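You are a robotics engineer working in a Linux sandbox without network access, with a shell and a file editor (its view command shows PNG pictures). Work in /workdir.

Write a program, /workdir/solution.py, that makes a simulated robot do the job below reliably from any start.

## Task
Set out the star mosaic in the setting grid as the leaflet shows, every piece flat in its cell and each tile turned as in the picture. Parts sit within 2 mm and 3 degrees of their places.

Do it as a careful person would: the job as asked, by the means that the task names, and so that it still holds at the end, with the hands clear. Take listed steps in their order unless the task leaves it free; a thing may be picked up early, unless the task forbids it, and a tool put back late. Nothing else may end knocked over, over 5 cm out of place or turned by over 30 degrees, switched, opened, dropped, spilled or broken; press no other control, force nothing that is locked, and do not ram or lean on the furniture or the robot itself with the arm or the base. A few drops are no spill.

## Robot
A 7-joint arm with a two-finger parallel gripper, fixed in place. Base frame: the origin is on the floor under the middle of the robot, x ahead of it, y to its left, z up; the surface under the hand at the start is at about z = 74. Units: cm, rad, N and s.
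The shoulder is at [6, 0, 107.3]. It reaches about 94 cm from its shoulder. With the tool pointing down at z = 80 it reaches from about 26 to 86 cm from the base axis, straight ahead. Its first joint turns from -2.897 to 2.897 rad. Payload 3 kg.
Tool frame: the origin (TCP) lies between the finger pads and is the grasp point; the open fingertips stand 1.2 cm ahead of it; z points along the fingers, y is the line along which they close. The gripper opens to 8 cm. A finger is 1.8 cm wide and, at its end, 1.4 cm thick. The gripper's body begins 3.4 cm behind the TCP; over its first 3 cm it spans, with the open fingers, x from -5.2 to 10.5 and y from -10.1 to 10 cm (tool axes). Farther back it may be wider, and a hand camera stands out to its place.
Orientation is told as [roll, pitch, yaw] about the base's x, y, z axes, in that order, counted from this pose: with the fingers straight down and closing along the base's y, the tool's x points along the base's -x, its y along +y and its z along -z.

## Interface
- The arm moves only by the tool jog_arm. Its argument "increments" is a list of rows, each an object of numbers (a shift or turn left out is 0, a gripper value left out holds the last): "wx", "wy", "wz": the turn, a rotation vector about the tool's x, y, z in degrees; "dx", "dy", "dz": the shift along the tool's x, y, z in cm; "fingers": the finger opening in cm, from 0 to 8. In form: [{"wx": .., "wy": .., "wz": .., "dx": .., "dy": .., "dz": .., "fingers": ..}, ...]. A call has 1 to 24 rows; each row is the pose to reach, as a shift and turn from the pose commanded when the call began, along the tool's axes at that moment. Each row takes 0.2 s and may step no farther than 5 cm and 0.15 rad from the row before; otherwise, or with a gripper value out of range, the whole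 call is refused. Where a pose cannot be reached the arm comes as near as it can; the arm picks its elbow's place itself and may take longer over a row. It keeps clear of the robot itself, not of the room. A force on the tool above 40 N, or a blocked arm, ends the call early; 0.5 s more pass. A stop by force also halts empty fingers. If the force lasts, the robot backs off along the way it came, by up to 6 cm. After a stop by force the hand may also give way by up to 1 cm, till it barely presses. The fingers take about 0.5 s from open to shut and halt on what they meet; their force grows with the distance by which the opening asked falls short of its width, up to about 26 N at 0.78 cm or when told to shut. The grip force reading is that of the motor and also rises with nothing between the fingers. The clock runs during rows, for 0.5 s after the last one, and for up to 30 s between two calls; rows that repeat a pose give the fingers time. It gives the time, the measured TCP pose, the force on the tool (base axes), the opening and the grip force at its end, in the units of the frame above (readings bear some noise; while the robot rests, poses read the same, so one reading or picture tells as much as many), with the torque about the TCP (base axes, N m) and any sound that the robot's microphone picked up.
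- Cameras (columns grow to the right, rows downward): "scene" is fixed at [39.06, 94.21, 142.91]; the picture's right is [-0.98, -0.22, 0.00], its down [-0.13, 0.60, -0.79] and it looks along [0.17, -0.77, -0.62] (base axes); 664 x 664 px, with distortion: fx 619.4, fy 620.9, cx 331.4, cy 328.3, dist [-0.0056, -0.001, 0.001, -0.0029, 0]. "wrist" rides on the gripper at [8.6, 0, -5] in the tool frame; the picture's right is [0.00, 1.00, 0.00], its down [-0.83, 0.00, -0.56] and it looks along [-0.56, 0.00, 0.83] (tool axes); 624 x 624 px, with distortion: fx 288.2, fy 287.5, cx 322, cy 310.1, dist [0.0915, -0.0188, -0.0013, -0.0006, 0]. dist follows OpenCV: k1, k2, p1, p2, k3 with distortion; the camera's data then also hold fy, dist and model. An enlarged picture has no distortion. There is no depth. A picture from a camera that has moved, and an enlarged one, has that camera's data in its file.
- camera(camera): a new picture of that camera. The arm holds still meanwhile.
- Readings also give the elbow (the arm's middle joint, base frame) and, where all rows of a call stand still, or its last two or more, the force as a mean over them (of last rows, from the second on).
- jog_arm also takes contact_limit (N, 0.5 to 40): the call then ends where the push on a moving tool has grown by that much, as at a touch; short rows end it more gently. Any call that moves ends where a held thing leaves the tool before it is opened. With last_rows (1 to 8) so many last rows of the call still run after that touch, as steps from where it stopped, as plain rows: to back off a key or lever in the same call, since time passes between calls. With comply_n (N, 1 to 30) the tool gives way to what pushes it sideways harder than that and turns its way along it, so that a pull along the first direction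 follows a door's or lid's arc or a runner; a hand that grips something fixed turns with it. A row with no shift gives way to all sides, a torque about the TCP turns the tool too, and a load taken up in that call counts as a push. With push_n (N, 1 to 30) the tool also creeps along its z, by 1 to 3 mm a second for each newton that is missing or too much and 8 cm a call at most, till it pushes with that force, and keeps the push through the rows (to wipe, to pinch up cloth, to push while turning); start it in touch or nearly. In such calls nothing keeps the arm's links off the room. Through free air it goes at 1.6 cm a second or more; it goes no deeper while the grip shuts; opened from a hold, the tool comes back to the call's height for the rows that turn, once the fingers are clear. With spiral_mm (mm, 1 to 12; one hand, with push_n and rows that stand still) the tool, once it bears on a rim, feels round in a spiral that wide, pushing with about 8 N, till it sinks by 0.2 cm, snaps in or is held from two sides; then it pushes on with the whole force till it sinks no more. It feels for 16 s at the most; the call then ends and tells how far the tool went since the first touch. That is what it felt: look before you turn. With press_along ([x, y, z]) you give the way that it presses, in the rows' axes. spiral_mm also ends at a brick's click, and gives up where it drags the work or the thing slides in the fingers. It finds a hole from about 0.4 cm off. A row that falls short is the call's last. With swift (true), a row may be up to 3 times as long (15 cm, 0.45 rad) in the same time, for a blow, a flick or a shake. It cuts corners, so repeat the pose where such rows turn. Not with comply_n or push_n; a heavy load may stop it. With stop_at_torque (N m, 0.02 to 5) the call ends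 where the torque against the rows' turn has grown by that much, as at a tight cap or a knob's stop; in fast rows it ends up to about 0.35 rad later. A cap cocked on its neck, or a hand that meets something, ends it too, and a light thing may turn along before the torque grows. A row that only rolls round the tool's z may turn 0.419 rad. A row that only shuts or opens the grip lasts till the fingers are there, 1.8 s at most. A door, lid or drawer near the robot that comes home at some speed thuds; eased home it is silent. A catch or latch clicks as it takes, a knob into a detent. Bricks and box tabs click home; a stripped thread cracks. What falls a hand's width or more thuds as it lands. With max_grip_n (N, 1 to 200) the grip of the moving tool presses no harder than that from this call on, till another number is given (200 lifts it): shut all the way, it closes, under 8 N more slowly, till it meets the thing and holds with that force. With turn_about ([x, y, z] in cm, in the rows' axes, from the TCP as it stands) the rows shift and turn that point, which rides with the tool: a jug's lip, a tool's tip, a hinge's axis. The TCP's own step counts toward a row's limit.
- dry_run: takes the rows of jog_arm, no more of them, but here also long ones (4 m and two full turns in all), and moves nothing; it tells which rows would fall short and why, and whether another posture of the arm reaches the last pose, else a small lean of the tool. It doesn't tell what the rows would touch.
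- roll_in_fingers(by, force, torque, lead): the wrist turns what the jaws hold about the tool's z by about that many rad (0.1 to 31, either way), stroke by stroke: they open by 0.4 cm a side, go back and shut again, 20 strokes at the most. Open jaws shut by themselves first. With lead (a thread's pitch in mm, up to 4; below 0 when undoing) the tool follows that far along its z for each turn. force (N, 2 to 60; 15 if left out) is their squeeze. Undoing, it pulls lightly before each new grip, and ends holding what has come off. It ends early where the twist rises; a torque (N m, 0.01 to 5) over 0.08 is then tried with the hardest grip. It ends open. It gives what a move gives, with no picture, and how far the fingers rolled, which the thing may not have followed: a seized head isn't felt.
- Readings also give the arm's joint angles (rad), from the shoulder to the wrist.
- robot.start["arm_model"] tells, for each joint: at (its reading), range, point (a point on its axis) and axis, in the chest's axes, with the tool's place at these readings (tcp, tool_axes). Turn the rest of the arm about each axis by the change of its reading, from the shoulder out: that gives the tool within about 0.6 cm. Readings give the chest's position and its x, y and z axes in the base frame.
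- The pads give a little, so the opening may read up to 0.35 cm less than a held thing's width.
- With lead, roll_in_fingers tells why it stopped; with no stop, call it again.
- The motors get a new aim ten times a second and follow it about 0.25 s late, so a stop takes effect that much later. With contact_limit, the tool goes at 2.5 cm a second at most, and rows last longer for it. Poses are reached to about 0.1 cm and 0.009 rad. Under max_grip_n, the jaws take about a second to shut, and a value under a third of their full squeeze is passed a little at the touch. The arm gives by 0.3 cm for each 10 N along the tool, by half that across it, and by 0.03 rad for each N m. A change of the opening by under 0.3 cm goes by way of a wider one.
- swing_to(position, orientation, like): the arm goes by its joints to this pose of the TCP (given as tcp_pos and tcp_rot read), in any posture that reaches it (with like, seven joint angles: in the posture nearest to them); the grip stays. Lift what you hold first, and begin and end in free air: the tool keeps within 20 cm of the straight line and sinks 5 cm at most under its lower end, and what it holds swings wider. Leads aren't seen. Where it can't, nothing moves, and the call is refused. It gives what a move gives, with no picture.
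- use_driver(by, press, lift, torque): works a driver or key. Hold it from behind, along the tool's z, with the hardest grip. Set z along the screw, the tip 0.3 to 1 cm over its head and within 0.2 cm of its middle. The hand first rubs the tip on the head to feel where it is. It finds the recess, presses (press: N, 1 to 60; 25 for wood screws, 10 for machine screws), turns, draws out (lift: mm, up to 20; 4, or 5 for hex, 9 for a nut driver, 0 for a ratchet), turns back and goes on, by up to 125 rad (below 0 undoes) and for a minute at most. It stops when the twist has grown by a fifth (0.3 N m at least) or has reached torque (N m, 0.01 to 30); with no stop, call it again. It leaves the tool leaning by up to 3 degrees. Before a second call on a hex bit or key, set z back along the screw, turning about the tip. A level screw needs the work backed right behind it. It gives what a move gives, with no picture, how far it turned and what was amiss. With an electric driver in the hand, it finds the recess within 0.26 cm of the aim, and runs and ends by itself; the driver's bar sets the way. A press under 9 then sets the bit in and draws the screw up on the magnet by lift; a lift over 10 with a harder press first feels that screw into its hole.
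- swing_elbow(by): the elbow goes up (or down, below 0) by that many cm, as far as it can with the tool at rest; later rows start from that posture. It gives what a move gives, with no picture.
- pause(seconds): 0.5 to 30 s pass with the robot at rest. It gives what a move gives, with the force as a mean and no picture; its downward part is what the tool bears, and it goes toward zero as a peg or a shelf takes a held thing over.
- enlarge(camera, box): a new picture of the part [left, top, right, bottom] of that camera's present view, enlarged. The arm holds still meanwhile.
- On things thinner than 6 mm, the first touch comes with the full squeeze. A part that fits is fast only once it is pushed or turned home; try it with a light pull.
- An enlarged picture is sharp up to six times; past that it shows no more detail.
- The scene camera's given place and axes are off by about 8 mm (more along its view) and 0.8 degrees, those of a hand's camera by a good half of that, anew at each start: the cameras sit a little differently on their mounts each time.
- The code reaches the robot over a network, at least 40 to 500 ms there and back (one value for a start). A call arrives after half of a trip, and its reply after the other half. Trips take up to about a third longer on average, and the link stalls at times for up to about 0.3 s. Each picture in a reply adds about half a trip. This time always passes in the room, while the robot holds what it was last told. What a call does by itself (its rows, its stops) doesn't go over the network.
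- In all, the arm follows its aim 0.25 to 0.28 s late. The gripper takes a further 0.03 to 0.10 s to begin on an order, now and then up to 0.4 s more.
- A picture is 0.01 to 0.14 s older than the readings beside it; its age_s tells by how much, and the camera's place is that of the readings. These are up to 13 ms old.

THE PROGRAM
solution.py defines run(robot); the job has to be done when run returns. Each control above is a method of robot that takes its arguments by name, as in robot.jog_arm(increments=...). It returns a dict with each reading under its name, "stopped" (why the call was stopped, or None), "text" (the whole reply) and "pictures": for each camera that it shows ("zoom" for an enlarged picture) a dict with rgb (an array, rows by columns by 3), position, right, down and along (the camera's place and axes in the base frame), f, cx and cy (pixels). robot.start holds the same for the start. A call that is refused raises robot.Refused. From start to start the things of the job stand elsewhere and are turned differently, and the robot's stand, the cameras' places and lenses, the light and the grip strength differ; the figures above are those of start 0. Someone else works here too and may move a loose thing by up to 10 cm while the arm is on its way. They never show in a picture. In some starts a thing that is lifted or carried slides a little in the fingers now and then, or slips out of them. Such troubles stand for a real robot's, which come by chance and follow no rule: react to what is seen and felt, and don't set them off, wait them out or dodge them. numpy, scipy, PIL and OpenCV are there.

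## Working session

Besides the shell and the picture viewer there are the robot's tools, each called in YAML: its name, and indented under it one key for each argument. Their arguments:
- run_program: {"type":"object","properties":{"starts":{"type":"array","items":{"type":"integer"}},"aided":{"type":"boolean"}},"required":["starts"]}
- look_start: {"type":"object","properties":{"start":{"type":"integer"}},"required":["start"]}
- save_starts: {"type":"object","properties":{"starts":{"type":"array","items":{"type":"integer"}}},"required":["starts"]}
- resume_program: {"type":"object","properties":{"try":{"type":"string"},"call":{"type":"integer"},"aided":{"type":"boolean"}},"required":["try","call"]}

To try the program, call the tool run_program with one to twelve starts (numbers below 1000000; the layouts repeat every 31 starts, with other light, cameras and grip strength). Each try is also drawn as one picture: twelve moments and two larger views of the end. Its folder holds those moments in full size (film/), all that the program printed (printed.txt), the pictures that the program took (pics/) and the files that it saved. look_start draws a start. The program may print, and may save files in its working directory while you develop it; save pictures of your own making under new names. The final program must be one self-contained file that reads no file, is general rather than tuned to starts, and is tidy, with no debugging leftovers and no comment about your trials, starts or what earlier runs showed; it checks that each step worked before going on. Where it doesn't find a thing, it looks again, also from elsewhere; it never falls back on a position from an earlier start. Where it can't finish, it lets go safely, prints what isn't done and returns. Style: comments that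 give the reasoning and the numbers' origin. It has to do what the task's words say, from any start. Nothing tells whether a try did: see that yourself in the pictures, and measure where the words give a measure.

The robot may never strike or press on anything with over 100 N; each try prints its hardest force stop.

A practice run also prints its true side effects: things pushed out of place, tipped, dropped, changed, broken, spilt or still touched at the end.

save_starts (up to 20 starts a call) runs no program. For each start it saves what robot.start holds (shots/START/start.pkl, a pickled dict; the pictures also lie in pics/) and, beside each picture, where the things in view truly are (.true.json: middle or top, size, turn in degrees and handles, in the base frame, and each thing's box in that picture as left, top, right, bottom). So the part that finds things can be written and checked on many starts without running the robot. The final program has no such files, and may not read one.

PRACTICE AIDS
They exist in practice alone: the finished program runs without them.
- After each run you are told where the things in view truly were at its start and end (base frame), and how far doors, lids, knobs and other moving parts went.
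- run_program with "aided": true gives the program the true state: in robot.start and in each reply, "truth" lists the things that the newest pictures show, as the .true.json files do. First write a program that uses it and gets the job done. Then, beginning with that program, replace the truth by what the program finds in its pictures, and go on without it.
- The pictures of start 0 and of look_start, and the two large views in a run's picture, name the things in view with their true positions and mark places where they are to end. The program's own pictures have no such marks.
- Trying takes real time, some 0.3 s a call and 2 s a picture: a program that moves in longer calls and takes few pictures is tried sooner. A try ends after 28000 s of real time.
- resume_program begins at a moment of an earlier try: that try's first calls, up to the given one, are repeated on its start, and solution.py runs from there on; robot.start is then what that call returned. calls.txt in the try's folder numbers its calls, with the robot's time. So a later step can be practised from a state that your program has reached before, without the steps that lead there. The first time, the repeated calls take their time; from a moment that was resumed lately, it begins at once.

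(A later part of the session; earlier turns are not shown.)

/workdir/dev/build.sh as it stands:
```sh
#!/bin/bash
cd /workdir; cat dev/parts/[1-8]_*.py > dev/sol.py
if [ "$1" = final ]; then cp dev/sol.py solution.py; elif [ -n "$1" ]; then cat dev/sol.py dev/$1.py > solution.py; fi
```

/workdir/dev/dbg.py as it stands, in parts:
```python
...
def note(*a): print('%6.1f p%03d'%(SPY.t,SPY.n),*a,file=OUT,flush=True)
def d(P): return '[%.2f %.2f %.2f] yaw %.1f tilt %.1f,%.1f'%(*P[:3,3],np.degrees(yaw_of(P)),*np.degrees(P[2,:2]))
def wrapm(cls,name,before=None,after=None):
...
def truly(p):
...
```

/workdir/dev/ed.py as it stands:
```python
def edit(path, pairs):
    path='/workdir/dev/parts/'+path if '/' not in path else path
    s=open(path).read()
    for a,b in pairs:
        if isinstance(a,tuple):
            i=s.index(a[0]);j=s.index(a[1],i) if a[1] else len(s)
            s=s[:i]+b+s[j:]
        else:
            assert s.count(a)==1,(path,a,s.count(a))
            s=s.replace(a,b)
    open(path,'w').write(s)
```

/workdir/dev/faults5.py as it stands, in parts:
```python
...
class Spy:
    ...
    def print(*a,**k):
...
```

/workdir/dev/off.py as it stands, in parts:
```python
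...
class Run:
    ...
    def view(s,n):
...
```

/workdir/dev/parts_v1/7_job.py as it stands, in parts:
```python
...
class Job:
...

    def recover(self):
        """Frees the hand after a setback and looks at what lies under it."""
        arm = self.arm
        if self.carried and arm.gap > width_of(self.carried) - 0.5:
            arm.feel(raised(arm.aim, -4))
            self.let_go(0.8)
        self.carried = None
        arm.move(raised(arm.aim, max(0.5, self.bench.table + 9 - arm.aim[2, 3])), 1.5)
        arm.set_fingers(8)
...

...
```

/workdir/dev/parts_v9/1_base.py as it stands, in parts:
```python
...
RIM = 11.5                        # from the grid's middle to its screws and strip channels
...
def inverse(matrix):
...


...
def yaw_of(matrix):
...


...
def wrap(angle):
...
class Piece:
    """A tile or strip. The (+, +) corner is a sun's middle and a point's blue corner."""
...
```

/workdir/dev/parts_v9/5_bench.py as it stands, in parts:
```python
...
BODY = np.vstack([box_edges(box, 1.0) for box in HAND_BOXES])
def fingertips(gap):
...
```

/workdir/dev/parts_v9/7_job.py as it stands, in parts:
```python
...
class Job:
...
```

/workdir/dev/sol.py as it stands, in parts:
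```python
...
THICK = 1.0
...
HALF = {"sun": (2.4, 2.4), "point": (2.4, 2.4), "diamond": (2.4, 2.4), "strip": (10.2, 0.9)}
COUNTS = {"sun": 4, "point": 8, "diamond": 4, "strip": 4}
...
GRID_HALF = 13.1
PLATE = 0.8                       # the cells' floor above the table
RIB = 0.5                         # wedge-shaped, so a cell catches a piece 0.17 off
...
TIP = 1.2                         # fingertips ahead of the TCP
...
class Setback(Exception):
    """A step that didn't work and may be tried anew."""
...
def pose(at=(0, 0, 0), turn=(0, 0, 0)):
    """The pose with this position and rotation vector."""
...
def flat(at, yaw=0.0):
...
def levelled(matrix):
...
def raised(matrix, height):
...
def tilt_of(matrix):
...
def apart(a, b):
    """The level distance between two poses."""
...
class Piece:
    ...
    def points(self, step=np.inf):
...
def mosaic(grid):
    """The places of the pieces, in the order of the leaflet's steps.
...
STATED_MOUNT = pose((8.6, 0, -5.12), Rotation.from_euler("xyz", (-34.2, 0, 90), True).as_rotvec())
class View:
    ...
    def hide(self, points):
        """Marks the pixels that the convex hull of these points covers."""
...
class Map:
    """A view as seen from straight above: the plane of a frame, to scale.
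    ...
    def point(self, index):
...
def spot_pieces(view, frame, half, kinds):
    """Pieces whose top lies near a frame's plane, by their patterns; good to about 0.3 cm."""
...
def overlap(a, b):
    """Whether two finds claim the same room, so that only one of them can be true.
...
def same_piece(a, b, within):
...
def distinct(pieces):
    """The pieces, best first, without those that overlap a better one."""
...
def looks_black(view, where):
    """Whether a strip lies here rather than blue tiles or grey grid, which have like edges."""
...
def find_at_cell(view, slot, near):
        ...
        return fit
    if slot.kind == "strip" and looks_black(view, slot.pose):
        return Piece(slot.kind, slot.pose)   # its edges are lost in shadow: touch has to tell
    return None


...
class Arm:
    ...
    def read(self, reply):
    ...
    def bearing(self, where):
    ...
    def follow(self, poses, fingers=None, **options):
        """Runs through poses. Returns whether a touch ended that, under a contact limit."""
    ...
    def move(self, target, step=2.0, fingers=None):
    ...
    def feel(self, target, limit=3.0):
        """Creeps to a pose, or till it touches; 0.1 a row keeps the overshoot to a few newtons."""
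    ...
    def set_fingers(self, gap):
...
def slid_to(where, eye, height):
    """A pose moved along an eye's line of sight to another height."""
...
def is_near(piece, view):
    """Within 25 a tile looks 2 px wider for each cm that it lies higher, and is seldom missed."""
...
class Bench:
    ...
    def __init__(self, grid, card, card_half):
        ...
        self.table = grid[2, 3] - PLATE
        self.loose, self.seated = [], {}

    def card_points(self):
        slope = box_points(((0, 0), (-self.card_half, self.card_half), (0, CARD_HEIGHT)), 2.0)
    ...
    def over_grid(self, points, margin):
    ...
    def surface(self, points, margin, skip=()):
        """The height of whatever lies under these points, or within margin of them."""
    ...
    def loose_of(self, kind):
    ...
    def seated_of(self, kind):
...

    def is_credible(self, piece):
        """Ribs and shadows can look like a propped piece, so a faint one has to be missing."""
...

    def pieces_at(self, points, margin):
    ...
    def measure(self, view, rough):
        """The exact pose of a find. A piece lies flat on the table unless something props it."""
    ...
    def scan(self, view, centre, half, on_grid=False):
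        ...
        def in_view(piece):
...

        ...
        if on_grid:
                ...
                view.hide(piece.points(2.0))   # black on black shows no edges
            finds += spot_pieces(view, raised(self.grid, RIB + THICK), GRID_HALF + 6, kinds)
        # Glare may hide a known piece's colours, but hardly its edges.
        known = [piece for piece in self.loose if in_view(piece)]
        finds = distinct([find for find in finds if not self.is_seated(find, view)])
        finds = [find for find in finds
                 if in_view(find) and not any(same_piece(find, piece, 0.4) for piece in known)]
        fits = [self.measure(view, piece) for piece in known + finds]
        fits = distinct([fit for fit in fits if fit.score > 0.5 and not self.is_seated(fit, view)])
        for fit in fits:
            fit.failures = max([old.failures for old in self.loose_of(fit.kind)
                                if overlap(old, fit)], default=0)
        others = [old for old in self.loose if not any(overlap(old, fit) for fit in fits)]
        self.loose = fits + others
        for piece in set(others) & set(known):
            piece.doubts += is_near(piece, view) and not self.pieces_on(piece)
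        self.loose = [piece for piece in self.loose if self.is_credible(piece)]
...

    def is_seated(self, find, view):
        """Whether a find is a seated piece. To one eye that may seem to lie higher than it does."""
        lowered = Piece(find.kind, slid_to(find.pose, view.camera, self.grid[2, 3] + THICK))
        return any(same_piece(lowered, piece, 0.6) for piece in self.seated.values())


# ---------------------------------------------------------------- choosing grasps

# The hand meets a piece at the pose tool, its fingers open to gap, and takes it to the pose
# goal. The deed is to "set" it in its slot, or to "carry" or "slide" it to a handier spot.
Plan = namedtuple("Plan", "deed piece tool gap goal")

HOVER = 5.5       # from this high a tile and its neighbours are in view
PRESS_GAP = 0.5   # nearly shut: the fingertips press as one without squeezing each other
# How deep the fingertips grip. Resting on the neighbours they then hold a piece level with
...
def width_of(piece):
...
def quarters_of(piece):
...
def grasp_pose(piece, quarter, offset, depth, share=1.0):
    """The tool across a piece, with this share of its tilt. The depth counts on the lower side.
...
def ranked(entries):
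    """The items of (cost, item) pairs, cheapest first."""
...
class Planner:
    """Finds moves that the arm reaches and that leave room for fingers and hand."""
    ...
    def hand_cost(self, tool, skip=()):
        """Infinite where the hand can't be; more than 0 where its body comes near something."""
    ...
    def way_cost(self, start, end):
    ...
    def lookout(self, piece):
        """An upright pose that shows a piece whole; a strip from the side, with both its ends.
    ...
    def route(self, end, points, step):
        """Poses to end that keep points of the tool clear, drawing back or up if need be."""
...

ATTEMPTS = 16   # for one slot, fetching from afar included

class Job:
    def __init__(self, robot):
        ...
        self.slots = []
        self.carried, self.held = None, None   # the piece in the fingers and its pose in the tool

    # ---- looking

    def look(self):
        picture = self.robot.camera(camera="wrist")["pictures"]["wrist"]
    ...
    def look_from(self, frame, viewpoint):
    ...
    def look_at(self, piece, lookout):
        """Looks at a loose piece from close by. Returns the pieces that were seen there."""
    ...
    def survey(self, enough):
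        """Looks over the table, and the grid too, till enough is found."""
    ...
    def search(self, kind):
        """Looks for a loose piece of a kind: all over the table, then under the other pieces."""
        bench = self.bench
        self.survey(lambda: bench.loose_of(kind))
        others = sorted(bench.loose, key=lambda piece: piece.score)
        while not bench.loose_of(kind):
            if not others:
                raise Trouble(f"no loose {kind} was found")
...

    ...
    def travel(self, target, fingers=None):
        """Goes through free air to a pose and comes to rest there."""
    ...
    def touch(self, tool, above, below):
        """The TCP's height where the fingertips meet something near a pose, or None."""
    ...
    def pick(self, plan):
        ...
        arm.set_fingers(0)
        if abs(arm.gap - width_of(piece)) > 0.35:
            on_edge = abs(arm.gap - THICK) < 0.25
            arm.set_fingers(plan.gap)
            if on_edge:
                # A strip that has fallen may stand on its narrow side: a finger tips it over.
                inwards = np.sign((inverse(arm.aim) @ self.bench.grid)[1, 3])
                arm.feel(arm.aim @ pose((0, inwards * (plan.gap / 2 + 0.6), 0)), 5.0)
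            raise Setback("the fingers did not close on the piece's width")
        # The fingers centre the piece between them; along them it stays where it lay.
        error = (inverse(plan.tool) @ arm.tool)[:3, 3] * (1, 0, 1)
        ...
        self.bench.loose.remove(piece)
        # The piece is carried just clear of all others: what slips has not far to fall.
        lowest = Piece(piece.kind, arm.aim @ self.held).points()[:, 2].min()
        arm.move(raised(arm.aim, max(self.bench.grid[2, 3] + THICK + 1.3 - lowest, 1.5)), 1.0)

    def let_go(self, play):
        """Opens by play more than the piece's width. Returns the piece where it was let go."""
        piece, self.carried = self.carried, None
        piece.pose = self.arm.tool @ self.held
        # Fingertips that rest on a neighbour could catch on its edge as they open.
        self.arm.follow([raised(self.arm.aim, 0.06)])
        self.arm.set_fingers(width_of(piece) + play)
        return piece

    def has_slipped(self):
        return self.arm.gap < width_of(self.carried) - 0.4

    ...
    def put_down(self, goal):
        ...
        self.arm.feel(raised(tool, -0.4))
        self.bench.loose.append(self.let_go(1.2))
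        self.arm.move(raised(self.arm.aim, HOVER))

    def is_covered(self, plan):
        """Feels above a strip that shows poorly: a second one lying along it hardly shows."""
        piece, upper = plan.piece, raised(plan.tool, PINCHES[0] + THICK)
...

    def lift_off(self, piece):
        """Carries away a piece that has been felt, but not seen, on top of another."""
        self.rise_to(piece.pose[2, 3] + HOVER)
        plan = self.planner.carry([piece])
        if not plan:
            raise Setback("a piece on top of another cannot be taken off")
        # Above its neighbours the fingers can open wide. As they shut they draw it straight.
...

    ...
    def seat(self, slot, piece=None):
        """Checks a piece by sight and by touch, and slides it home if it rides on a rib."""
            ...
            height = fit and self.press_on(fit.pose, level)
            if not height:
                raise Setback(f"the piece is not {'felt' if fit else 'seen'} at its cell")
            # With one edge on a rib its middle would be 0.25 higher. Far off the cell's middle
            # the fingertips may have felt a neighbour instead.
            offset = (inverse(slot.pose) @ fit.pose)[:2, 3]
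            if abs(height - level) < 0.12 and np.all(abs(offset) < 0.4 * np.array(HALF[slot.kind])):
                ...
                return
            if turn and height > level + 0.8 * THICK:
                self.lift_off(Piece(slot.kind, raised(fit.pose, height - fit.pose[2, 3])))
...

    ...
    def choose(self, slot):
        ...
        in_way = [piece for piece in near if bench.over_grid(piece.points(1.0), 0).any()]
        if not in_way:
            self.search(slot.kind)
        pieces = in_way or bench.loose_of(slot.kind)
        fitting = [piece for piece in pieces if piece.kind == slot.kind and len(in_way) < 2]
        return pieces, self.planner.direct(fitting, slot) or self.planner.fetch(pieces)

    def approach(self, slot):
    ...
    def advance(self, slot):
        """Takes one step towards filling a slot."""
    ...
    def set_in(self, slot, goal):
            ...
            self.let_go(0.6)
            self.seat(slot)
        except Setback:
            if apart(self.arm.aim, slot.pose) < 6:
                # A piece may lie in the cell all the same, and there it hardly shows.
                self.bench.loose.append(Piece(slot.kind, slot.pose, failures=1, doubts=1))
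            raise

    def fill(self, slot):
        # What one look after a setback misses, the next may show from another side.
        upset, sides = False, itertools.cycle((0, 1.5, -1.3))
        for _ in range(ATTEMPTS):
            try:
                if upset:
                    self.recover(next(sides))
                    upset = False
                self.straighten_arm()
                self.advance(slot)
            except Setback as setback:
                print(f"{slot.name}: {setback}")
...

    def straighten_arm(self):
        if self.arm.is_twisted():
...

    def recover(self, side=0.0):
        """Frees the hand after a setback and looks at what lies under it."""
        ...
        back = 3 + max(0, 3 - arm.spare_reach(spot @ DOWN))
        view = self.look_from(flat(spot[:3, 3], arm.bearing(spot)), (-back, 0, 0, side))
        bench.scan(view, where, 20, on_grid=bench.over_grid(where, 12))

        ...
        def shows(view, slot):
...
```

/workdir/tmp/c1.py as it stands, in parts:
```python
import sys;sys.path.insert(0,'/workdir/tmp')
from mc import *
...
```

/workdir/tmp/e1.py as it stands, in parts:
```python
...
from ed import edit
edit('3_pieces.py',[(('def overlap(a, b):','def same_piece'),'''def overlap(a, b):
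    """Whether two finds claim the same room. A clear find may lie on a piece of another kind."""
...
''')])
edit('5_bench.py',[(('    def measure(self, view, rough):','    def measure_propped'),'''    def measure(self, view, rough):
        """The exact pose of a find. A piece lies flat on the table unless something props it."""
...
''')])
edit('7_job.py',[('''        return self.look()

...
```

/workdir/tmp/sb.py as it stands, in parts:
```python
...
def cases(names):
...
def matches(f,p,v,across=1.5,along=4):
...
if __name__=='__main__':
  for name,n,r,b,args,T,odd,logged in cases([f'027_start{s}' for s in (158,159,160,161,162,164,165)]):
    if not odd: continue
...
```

```bash
cd /workdir; cat > tmp/sb2.py <<'EOF'
import sys;sys.path.insert(0,'/workdir/tmp')
from sb import *
def level(top):
    wood = top.seen & (abs(top.warm - 0.3) < 0.08) & (top.red < 0.2)
    grey = top.seen & (abs(top.warm) < 0.04)
    return np.median(top.light[wood]) if wood.sum()>50 else np.nan
R={}
for name,n,r,b,args,T,odd,logged in cases([f'027_start{s}' for s in range(158,166)]):
    v=r.view(n);slots=mosaic(b.grid)
    def stat(tag,P):
        top = Map(v, P, np.subtract(HALF["strip"], 0.3), 4.0)
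        sight=v.camera[:3,3]-P[:3,3]
        if top.seen.mean()<0.6 or sight[2]<0.6*np.linalg.norm(sight): return
        L=level(Map(v,P,20,2))
        R.setdefault(tag,[]).append((int(name[-3:]),n,*np.percentile(top.light[top.seen],(25,40)),L))
    for s in slots[16:]:
        if any(apart(p.pose,s.pose)<12 for p in odd): continue
        stat('seated' if s.name in b.seated else 'empty',s.pose)
    for piece in b.seated_of("strip"): v.hide(piece.points(2.0))
    for f in distinct(spot_pieces(v,raised(b.grid,RIB+THICK),GRID_HALF+8,['strip'])):
        if any(matches(f,p,v) for p in odd): stat('true',f.pose)
        elif not any(matches(f,q,v,3,12) for q in T) and b.over_grid(f.pose[:3,3],1): stat('ghost',f.pose)
pickle.dump(R,open('/workdir/tmp/sb2.pkl','wb'))
for k,a in R.items():
    a=np.array(a);print(k,len(a),np.isnan(a[:,4]).sum())
    for nm,x in (('abs40',a[:,3]),('rel40',a[:,3]/a[:,4]),('rel25',a[:,2]/a[:,4]),('wood',a[:,4])): print('   ',nm,np.nanpercentile(x,(0,2,10,50,90,98,100)).round(2))
EOF
time python tmp/sb2.py
```

```text
true 176 0
    abs40 [22.93 26.98 32.26 48.91 76.59 82.5  89.38]
    rel40 [0.22 0.32 0.37 0.51 0.74 0.77 0.8 ]
    rel25 [0.14 0.14 0.3  0.46 0.6  0.64 0.75]
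    wood [ 51.86  70.24  78.17  99.84 112.25 115.4  119.71]
ghost 70 0
    abs40 [ 33.14  37.25  40.31  52.39  83.05 103.66 109.76]
    rel40 [0.42 0.43 0.46 0.59 0.85 1.   1.05]
    rel25 [0.37 0.39 0.41 0.5  0.66 0.81 1.01]
    wood [ 71.43  76.8   79.25  91.57 104.63 109.53 112.9 ]
empty 153 0
    abs40 [ 38.72  46.32  59.82  91.24 123.67 132.3  163.21]
    rel40 [0.46 0.55 0.66 1.03 1.38 1.58 1.77]
    rel25 [0.39 0.45 0.53 0.83 1.25 1.29 1.67]
    wood [ 47.72  66.81  76.05  91.25 103.79 111.36 120.45]
seated 54 0
    abs40 [ 31.52  33.23  39.29  53.1   93.05 127.1  128.53]
    rel40 [0.37 0.38 0.39 0.54 0.85 1.18 1.18]
    rel25 [0.34 0.35 0.38 0.51 0.83 1.12 1.13]
    wood [ 76.95  79.87  89.92 101.67 110.58 119.03 120.26]
real	0m50.355s
user	0m49.873s
sys	0m0.260s
```

```bash
cd /workdir; sed -n '/^def levelled/,/^class Piece/p' dev/parts/1_base.py; sed -n '/^def mosaic/,$p' dev/parts/1_base.py; cat > tmp/sb3.py <<'EOF'
import sys;sys.path.insert(0,'/workdir/tmp')
from sb import *
out={'spot':[],'fit':[]}
for name,n,r,b,args,T,odd,logged in cases([f'027_start{s}' for s in range(158,166)]):
    v=r.view(n);slots=mosaic(b.grid)
    for piece in b.seated_of("strip"): v.hide(piece.points(2.0))
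    for tag,F in (('spot',distinct(spot_pieces(v,raised(b.grid,RIB+THICK),GRID_HALF+6,['strip']))),('fit',[Piece(k,P,s) for k,P,s in logged if k=='strip'])):
      for f in F:
        if is_near(f,v) and not any(matches(f,q,v,3,12) for q in T) and b.over_grid(f.pose[:3,3],4):
            g=slid_to(f.pose,v.camera,slots[16].pose[2,3]);s=min(slots[16:],key=lambda s:apart(s.pose,g));o=inverse(s.pose)@g
            loc=(inverse(b.grid)@g)[:2,3]
            out[tag].append('%s:%d %.2f %.1f,%.1f,%.2f'%(name[-3:],n,f.score,abs(o[0,3]),abs(loc).max()-RIM,abs(wrap(2*yaw_of(o)))/2))
for k in out: print(k,' | '.join(out[k]))
EOF
python tmp/sb3.py
```

```text
def levelled(matrix):
    return flat(matrix[:3, 3], yaw_of(matrix))


def raised(matrix, height):
    return pose((0, 0, height)) @ matrix


def inverse(matrix):
    return np.linalg.inv(matrix)


def place_points(matrix, points):
    return np.asarray(points, float) @ matrix[:3, :3].T + matrix[:3, 3]


def turn_of(matrix):
    return Rotation.from_matrix(matrix[:3, :3]).as_rotvec()


def yaw_of(matrix):
    return np.arctan2(matrix[1, 0] - matrix[0, 1], matrix[0, 0] + matrix[1, 1])


def tilt_of(matrix):
    return np.arccos(min(1.0, abs(matrix[2, 2])))


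def wrap(angle):
    return (angle + np.pi) % (2 * np.pi) - np.pi


def apart(a, b):
    """The level distance between two poses."""
    return np.hypot(*(a[:2, 3] - b[:2, 3]))


def part_way(start, end, share):
    rest = inverse(start) @ end
    return start @ pose(share * rest[:3, 3], share * turn_of(rest))


def box_points(spans, step=np.inf):
    """Points that fill a box, no farther apart than step (its corners by default)."""
    axes = [np.linspace(a, b, max(2, int(np.ceil((b - a) / step)) + 1)) for a, b in spans]
    return np.stack(np.meshgrid(*axes, indexing="ij"), -1).reshape(-1, 3)


def ramp(value, zero, one):
    return np.clip((value - zero) / (one - zero), 0, 1)


class Piece:
def mosaic(grid):
    """The places of the pieces, in the order of the leaflet's steps.

    Each step is one piece, repeated in quarter turns about the middle. The suns meet in
    the middle; each point has its blue corner at a corner of the block of suns.
    """
    inner, outer = PITCH / 2, 1.5 * PITCH
    steps = ((2, "sun", inner, inner, 2), (3, "point", outer, inner, 1),
             (4, "point", outer, -inner, 2), (5, "diamond", outer, outer, 0),
             (6, "strip", RIM, 0, 1))
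    return [Slot(f"step {step}, {kind} {n + 1}", kind,
                 grid @ flat((0, 0, 0), n * np.pi / 2) @ flat((x, y, THICK), turn * np.pi / 2))
            for step, kind, x, y, turn in steps for n in range(4)]


def misfit(found, wanted, kind):
    """How far a piece is from a pose: level shift, turn, and its corners' worst height."""
    offset = inverse(wanted) @ found
    turn = min(abs(wrap(yaw_of(offset) - n * np.pi / 2)) for n in SAME_TURNS[kind])
    rise = abs(offset[2, 3]) + np.abs(offset[2, :2]) @ HALF[kind]
    return np.hypot(*offset[:2, 3]), turn, rise


spot 158:136 0.61 4.2,-0.5,0.13 | 158:204 0.57 4.1,-0.3,0.13 | 158:205 0.54 4.0,-0.3,0.13 | 159:134 0.53 1.9,2.7,0.00 | 159:134 0.48 0.4,-0.4,0.00 | 159:141 0.42 1.5,0.0,0.00 | 159:144 0.43 0.5,0.2,0.00 | 159:177 0.82 0.8,5.4,0.00 | 159:178 0.74 3.4,5.0,0.04 | 159:180 0.45 2.2,5.7,0.04 | 159:187 0.82 0.3,5.4,0.00 | 159:188 0.75 1.3,5.5,0.00 | 159:200 0.46 0.3,-2.3,0.00 | 159:216 0.45 1.2,-0.8,0.00 | 159:217 0.45 2.9,-2.8,0.04 | 159:217 0.44 1.2,-0.9,0.00 | 159:224 0.43 1.9,-1.8,0.00 | 160:135 0.43 1.6,-1.0,0.00 | 160:137 0.43 1.2,-0.8,0.00 | 160:138 0.41 1.3,-0.8,0.00 | 160:139 0.47 1.7,-0.7,0.00 | 160:139 0.41 2.8,2.1,0.04 | 160:140 0.42 1.3,-0.8,0.00 | 160:154 0.43 1.2,-0.4,0.04 | 160:157 0.74 4.0,5.8,0.00 | 160:170 0.42 1.7,-0.4,0.04 | 160:172 0.43 5.1,-1.4,0.09 | 160:175 0.72 5.6,-0.1,0.00 | 160:175 0.42 1.8,0.1,0.09 | 161:124 0.44 6.1,-0.1,0.13 | 161:134 0.46 2.5,-0.3,0.04 | 161:136 0.41 0.4,0.1,0.04 | 161:145 0.50 2.5,-0.3,0.04 | 161:146 0.52 2.3,0.1,0.04 | 161:151 0.50 2.5,-0.3,0.04 | 161:154 0.44 0.6,0.3,0.04 | 161:155 0.46 2.3,0.3,0.04 | 161:158 0.53 2.5,-0.3,0.04 | 161:161 0.43 0.4,0.1,0.04 | 161:164 0.41 2.3,0.3,0.04 | 162:111 0.46 2.0,-0.9,0.00 | 162:113 0.46 0.6,-0.9,0.00 | 162:114 0.51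 0.7,-0.5,0.00 | 162:114 0.44 0.9,2.3,0.00 | 162:115 0.42 1.3,-0.8,0.00 | 164:122 0.41 2.5,0.3,0.00 | 164:144 0.41 2.4,3.8,0.61 | 164:145 0.48 0.9,0.4,0.00 | 165:190 0.61 4.0,0.3,0.00 | 165:192 0.42 0.1,-0.8,0.00 | 165:194 0.40 0.0,-0.8,0.00 | 165:196 0.42 0.0,-0.8,0.00 | 165:197 0.44 0.7,-0.8,0.00 | 165:203 0.44 0.7,-0.8,0.00 | 165:204 0.43 1.0,-0.8,0.00 | 165:209 0.48 1.2,2.0,0.00 | 165:209 0.44 0.1,-0.8,0.00 | 165:210 0.43 0.0,-0.8,0.00 | 165:215 0.48 1.7,2.0,0.00 | 165:215 0.45 0.7,-0.8,0.00
fit 158:204 0.97 4.0,-0.5,0.13 | 158:205 0.96 4.0,-1.0,0.13 | 159:185 0.89 0.1,0.1,0.01 | 159:216 0.67 0.9,-0.4,0.00 | 159:217 0.75 0.4,-0.5,0.00 | 160:137 0.63 1.1,-0.5,0.00 | 160:138 0.64 1.4,-0.3,0.03 | 160:139 0.72 1.9,-0.2,0.03 | 160:140 0.71 0.5,-0.5,0.04 | 160:142 0.71 0.3,-0.4,0.03 | 160:154 0.69 2.2,0.1,0.01 | 160:170 0.76 0.2,0.0,0.02 | 160:175 0.70 2.3,-0.0,0.10 | 161:134 0.65 0.0,-0.1,0.01 | 161:145 0.79 0.9,-0.4,0.01 | 161:146 0.78 0.6,0.2,0.02 | 161:148 0.71 0.4,0.2,0.02 | 161:151 0.77 0.9,-0.3,0.02 | 161:155 0.67 0.0,0.2,0.03 | 161:157 0.68 0.0,0.2,0.02 | 161:158 0.74 1.0,-0.3,0.02 | 161:164 0.69 0.0,0.2,0.03 | 162:114 0.74 0.0,-0.5,0.04 | 165:190 0.94 3.1,0.3,0.00 | 165:192 0.74 0.7,-0.5,0.00 | 165:194 0.79 0.0,-0.4,0.00 | 165:196 0.80 0.0,-0.4,0.00 | 165:197 0.80 0.0,-0.4,0.00 | 165:202 0.80 0.0,-0.4,0.00 | 165:203 0.80 0.1,-0.4,0.00 | 165:204 0.80 0.0,-0.4,0.00 | 165:209 0.80 0.0,-0.4,0.00 | 165:210 0.80 0.0,-0.4,0.00 | 165:212 0.80 0.0,-0.4,0.00 | 165:215 0.80 0.1,-0.4,0.00
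```

```bash
cd /workdir; cat > /tmp/e.py <<'EOF'
import sys;sys.path.insert(0,'/workdir/dev')
from ed import edit
edit('3_pieces.py',[('''    if slot.kind == "strip" and looks_black(view, slot.pose):
        return Piece(slot.kind, slot.pose)   # its edges are lost in shadow: touch has to tell
    return None
''','''    # A strip's edges may be lost in shadow or glare: touch has to tell.
    return Piece(slot.kind, slot.pose) if slot.kind == "strip" else None
''')])
edit('5_bench.py',[('''        self.loose, self.seated = [], {}
''','''        self.loose, self.seated = [], {}
        self.hints = []   # black bands that fit no lying strip; they may be one that stands or leans
'''),
('''    def is_credible(self''','''    def misses(self, kind):
        return len(self.loose_of(kind) + self.seated_of(kind)) < COUNTS[kind]

    def is_credible(self'''),
('''        finds = distinct([find for find in finds if not self.is_seated(find, view)])
        finds = [find for find in finds
                 if in_view(find) and not any(same_piece(find, piece, 0.4) for piece in known)]
        fits = [self.measure(view, piece) for piece in known + finds]
        fits = distinct([fit for fit in fits if fit.score > 0.5 and not self.is_seated(fit, view)])
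''','''        finds = distinct([find for find in finds
                          if not self.is_seated(find, view) and not self.in_channel(find, view)])
        new = [self.measure(view, find) for find in finds
               if in_view(find) and not any(same_piece(find, piece, 0.4) for piece in known)]
        fits = [self.measure(view, piece) for piece in known]
        fits += [fit for fit in new if not self.in_channel(fit, view)]
        fits = distinct([fit for fit in fits if fit.score > 0.5 and not self.is_seated(fit, view)])
        # A strip's middle lies between 0.5 (on the table) and 2.3 high (on the tiles).
        self.hints += [Piece("strip", slid_to(find.pose, view.camera, self.table + 1.4), find.score)
                       for find in finds
                       if find.kind == "strip" and not any(overlap(find, fit) for fit in fits)]
'''),
('''GRID_HALF + 6, kinds)''','''GRID_HALF + 8, kinds)'''),
('''for piece in self.seated.values())

''','''for piece in self.seated.values())

    def in_channel(self, find, view):
        """Whether a find lies along a strip's channel, which in shadow looks the same if empty."""
        lowered = slid_to(find.pose, view.camera, self.grid[2, 3] + THICK)
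        offsets = (inverse(slot.pose) @ lowered for slot in mosaic(self.grid)
                   if slot.kind == find.kind == "strip")
        return any(np.all(np.abs((*offset[:2, 3], offset[1, 0])) < (3.5, 1.1, 0.07))
                   for offset in offsets)

''')])
edit('7_job.py',[
('ATTEMPTS = 16 ','ATTEMPTS = 24 '),
('''        self.carried, self.held = None, None   # the piece in the fingers and its pose in the tool
''','''        self.carried, self.held = None, None   # the piece in the fingers and its pose in the tool
        self.topple = 0   # for a strip held on its narrow side: which way to tip it, along y
        # What one look after a setback misses, the next may show from another side.
        self.sides = itertools.cycle((0, 1.5, -1.3))
'''),
('''        """Looks for a loose piece of a kind: all over the table, then under the other pieces."""
        bench = self.bench
        self.survey(lambda: bench.loose_of(kind))
        others =''','''        """Looks for a missing piece all over the table. A strip may have to be felt for."""
        self.follow_hints(kind)
        self.survey(lambda: not self.bench.misses(kind))
        self.follow_hints(kind)
        for slot in self.slots:
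            if slot.kind == kind == "strip" and self.bench.misses(kind):
                self.attempt(slot.name, self.seat, slot)

    def follow_hints(self, kind):
        bench = self.bench
        for hint in distinct(bench.hints):
            explained = any(overlap(hint, piece) for piece in bench.loose_of(kind))
            if hint.kind == kind and bench.misses(kind) and not explained:
                bench.hints = []
                self.look_at(hint, self.planner.lookout(hint))
                fresh = [find for find in bench.hints if overlap(find, hint)]
                if fresh and bench.misses(kind):
                    self.attempt("a fallen strip", self.feel_for, fresh[0])

    def search_under(self, kind):
        """Looks for a piece under the others, unless a loose one of its kind is known."""
        bench = self.bench
        others ='''),
('''        if abs(arm.gap - width_of(piece)) > 0.35:
            on_edge = abs(arm.gap - THICK) < 0.25
            arm.set_fingers(plan.gap)
            if on_edge:
                # A strip that has fallen may stand on its narrow side: a finger tips it over.
                inwards = np.sign((inverse(arm.aim) @ self.bench.grid)[1, 3])
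                arm.feel(arm.aim @ pose((0, inwards * (plan.gap / 2 + 0.6), 0)), 5.0)
            raise Setback("the fingers did not close on the piece's width")
''','''        standing = piece.kind == "strip" and abs(arm.gap - THICK) < 0.25
        if abs(arm.gap - width_of(piece)) > 0.35 and not standing:
            arm.set_fingers(plan.gap)
            raise Setback("the fingers did not close on the piece's width")
        # A strip stands because it has rolled off the tiles, so its top faces away from them.
        self.topple = standing * np.copysign(1, (inverse(arm.aim) @ self.bench.grid)[1, 3])
'''),
('''        lowest = Piece(piece.kind, arm.aim @ self.held).points()[:, 2].min()
        arm.move(raised(arm.aim, max(self.bench.grid[2, 3] + THICK + 1.3 - lowest, 1.5)), 1.0)
''','''        self.held = self.held @ pose((0, 0, standing * (THICK - width_of(piece))))
        lowest = Piece(piece.kind, arm.aim @ self.held).points()[:, 2].min()
        arm.move(raised(arm.aim, max(self.bench.grid[2, 3] + THICK + 1.3 - lowest, 1.5)), 1.0)
        if standing:
            raise Setback("the strip stands on its narrow side")

    def held_width(self):
        return THICK if self.topple else width_of(self.carried)
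'''),
('''        # The piece is carried just clear of all others: what slips has not far to fall.
        self.held = self.held @ pose((0, 0, standing * (THICK - width_of(piece))))
''','''        self.held = self.held @ pose((0, 0, standing * (THICK - width_of(piece))))
        # The piece is carried just clear of all others: what slips has not far to fall.
'''),
('set_fingers(width_of(piece) + play)','set_fingers(gap)'),
('''        piece, self.carried = self.carried, None
''','''        gap, piece, self.carried = self.held_width() + play, self.carried, None
'''),
('''return self.arm.gap < width_of(self.carried) - 0.4''','''return self.arm.gap < self.held_width() - 0.4'''),
('''        self.bench.loose.append(self.let_go(1.2))
        self.arm.move''','''        self.bench.loose.append(self.let_go(4.0 if self.topple else 1.2))
        if self.topple:
            # A finger crosses its half of the play and pushes the top past the tipping point.
            self.arm.feel(self.arm.aim @ pose((0, self.topple * 3.2, 0)), 5.0)
        self.arm.move'''),
('''        """Feels above a strip that shows poorly: a second one lying along it hardly shows."""''',
 '''        """Feels above a strip that shows poorly: it may stand, or a second one lie along it."""'''),
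('''    def lift_off(self, piece):
        """Carries away a piece that has been felt, but not seen, on top of another."""
''','''    def feel_for(self, hint):
        """Feels how high a strip lies that has just been seen roughly, and takes it away."""
        planner, eye = self.planner, self.arm.tool @ STATED_MOUNT @ self.mount
        depth = hint.pose[2, 3] - self.bench.surface(hint.pose[:3, 3], 0) - 0.3
        lowest = min((grasp_pose(hint, quarter, 0, depth) for quarter in quarters_of(hint)),
                     key=lambda tool: planner.hand_cost(tool) + planner.way_cost(self.arm.aim, tool))
        self.travel(raised(lowest, HOVER), PRESS_GAP)
        height = self.touch(lowest, 3.5, 0)
        if height:
            # The middle of what was seen lies 0.5 (lying) to 0.9 (standing) under the top.
            self.lift_off(Piece("strip", raised(slid_to(hint.pose, eye, height - TIP - 0.7), 0.7)))

    def lift_off(self, piece):
        """Carries away a piece that has been felt rather than seen."""
'''),
('"a piece on top of another cannot be taken off"','"a piece that was felt cannot be gripped"'),
('''            if not height:
                raise Setback(f"the piece is not {'felt' if fit else 'seen'} at its cell")
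''','''            if not height:
                mistaken = self.bench.pieces_at(fit.pose[:3, 3], 0) if fit else ()
                self.bench.loose = [other for other in self.bench.loose if other not in mistaken]
                raise Setback(f"the piece is not {'felt' if fit else 'seen'} at its cell")
'''),
('height > level + 0.8 * THICK','height > level + 0.7 * THICK'),
('''        if not in_way:
            self.search(slot.kind)
        pieces = in_way or bench.loose_of(slot.kind)
''','''        pieces = in_way or bench.loose_of(slot.kind)
        if not pieces:
            raise Setback(f"no loose {slot.kind} is known")
'''),
('''        # What one look after a setback misses, the next may show from another side.
        upset, sides = False, itertools.cycle((0, 1.5, -1.3))
        for _ in range(ATTEMPTS):
            try:
                if upset:
                    self.recover(next(sides))
                    upset = False
                self.straighten_arm()
                self.advance(slot)
''','''        upset, self.bench.hints = False, []
        for _ in range(ATTEMPTS):
            try:
                if upset:
                    self.recover()
                    # A lost piece is looked for at once: unseen, it may lie in the others' way.
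                    self.search(slot.kind)
                    upset = False
                if slot.name not in self.bench.seated:
                    self.straighten_arm()
                    self.advance(slot)
'''),
('''    def straighten_arm(self):''','''    def attempt(self, name, step, subject):
        """Takes a step that may well fail. Returns whether it worked."""
        try:
            step(subject)
            return True
        except Setback as setback:
            print(f"{name}: {setback}")
            self.recover()
            return False

    def straighten_arm(self):'''),
('def recover(self, side=0.0):','def recover(self):'),
('''        view = self.look_from(flat(spot[:3, 3], arm.bearing(spot)), (-back, 0, 0, side))
''','''        view = self.look_from(flat(spot[:3, 3], arm.bearing(spot)), (-back, 0, 0, next(self.sides)))
'''),
('''                try:
                    self.seat(slot)
                except Setback as setback:
                    print(f"{slot.name}: {setback}")
                    del self.bench.seated[slot.name]
                    self.recover()
''','''                if not self.attempt(slot.name, self.seat, slot):
                    del self.bench.seated[slot.name]
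'''),
('''                self.attempt(slot.name, self.seat, slot)

''','''                self.attempt(slot.name, self.seat, slot)
        self.search_under(kind)

'''),
('''        while not bench.loose_of(kind):
            if not others:''','''        while bench.misses(kind) and not bench.loose_of(kind):
            if not others:'''),
])
EOF
python /tmp/e.py; dev/build.sh; awk 'length>100{print FILENAME": "FNR}' dev/parts/*; grep -n "looks_black" dev/sol.py; python -c "import sys;sys.path.insert(0,'dev');import sol"
```

```text
dev/parts/5_bench.py: 41
dev/parts/7_job.py: 323
654:def looks_black(view, where):
998:                and can_rest(fit.pose) and (kind != "strip" or looks_black(view, fit.pose))]
1868:                return looks_black(view, slot.pose)
```

```bash
cd /workdir; cat > /tmp/e.py <<'EOF'
import sys;sys.path.insert(0,'/workdir/dev')
from ed import edit
edit('5_bench.py',[("# black bands that fit no lying strip; they may be one that stands or leans","# black bands that fit no lying strip, but may be one that has fallen")])
edit('7_job.py',[('''        self.bench.loose.append(self.let_go(4.0 if self.topple else 1.2))
        if self.topple:
            # A finger crosses its half of the play and pushes the top past the tipping point.
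            self.arm.feel(self.arm.aim @ pose((0, self.topple * 3.2, 0)), 5.0)
''','''        self.bench.loose.append(self.let_go(1.2))
        if self.topple:
            # A finger crosses its 0.6 of the play and takes the top along its arc, till it tips.
            self.arm.feel(raised(self.arm.aim, 0.5) @ pose((0, self.topple * 1.7, 0)), 5.0)
'''),
('''        lowest = min((grasp_pose(hint, quarter, 0, depth) for quarter in quarters_of(hint)),
                     key=lambda tool: planner.hand_cost(tool) + planner.way_cost(self.arm.aim, tool))
''','''        tools = [grasp_pose(hint, quarter, 0, depth) for quarter in quarters_of(hint)]
        lowest = ranked((planner.hand_cost(tool) + planner.way_cost(self.arm.aim, tool), tool)
                        for tool in tools)[0]
''')])
EOF
python /tmp/e.py; cat >> dev/dbg.py <<'EOF'
wrapm(Job,'feel_for',before=lambda j,h:(note('FEEL FOR %.2f'%h.score,d(h.pose)),note('      ',truly(h))))
wrapm(Job,'search',before=lambda j,k:j.bench.misses(k) and note('SEARCH',k,len(j.bench.hints)))
wrapm(Job,'put_down',after=lambda j,r,g:j.topple and note('TOPPLED',j.topple))
EOF
cat dev/dbg.py > dev/faults6.py; cat >> dev/faults6.py <<'EOF'
CAP=3200
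_lower=Job.lower_into
TODO=[16,17,18,19]*3
def lower_into(self,goal):
    n=len(self.bench.seated)
    if n not in TODO:
        if n==16: note('LEAN %.2f'%tilt_of(goal))
        return _lower(self,goal)
    TODO.remove(n)
    rng=np.random.default_rng(int(abs(self.mount[0,3])*1e6)+len(TODO))
    target=raised(levelled(goal),THICK+1.3)@inverse(self.held)
    pts=np.vstack([BODY,fingertips(self.arm.gap),Piece(self.carried.kind,self.held).points(2.0)])
    poses=self.planner.route(target,pts,2.5);k=int(rng.uniform(0.4,1.05)*len(poses));poses=(poses+[target]*5)[:k+3]
    note('FAULT',k,d(poses[k]@self.held))
    cut=max(0,len(poses)-24)
    if cut: self.arm.follow(poses[:cut])
    rows=self.arm.rows(poses[cut:]);rows[max(0,k-cut-1)]['fingers']=width_of(self.carried)+0.7
    r=self.robot.jog_arm(increments=rows);self.arm.read(r);self.arm.aim=self.arm.tool
    self.arm.move(raised(self.arm.aim,1.2));self.arm.set_fingers(0.2)
    raise Setback('injected slip')
Job.lower_into=lower_into
_direct=Planner.direct
def direct(self,pieces,slot):
    b=self.bench;card=b.card
    if slot.kind=='strip': b.card=b.grid@flat((17.3+0.5*(int(abs(self.camera[0,3])*1e4)%2),0,-PLATE))
    try: return _direct(self,pieces,slot)
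    finally: b.card=card
Planner.direct=direct
_p2=_print
def _print(*a,**k):
    if 'file' in k or not str(a[0]).startswith(('step','a fallen')): _p2(*a,**k)
EOF
dev/build.sh faults6; awk 'length>100{print FILENAME": "FNR}' dev/parts/*; df -h /workdir | tail -1
```

```text
/dev/vda        252G  2.9G   79G   4% /
```

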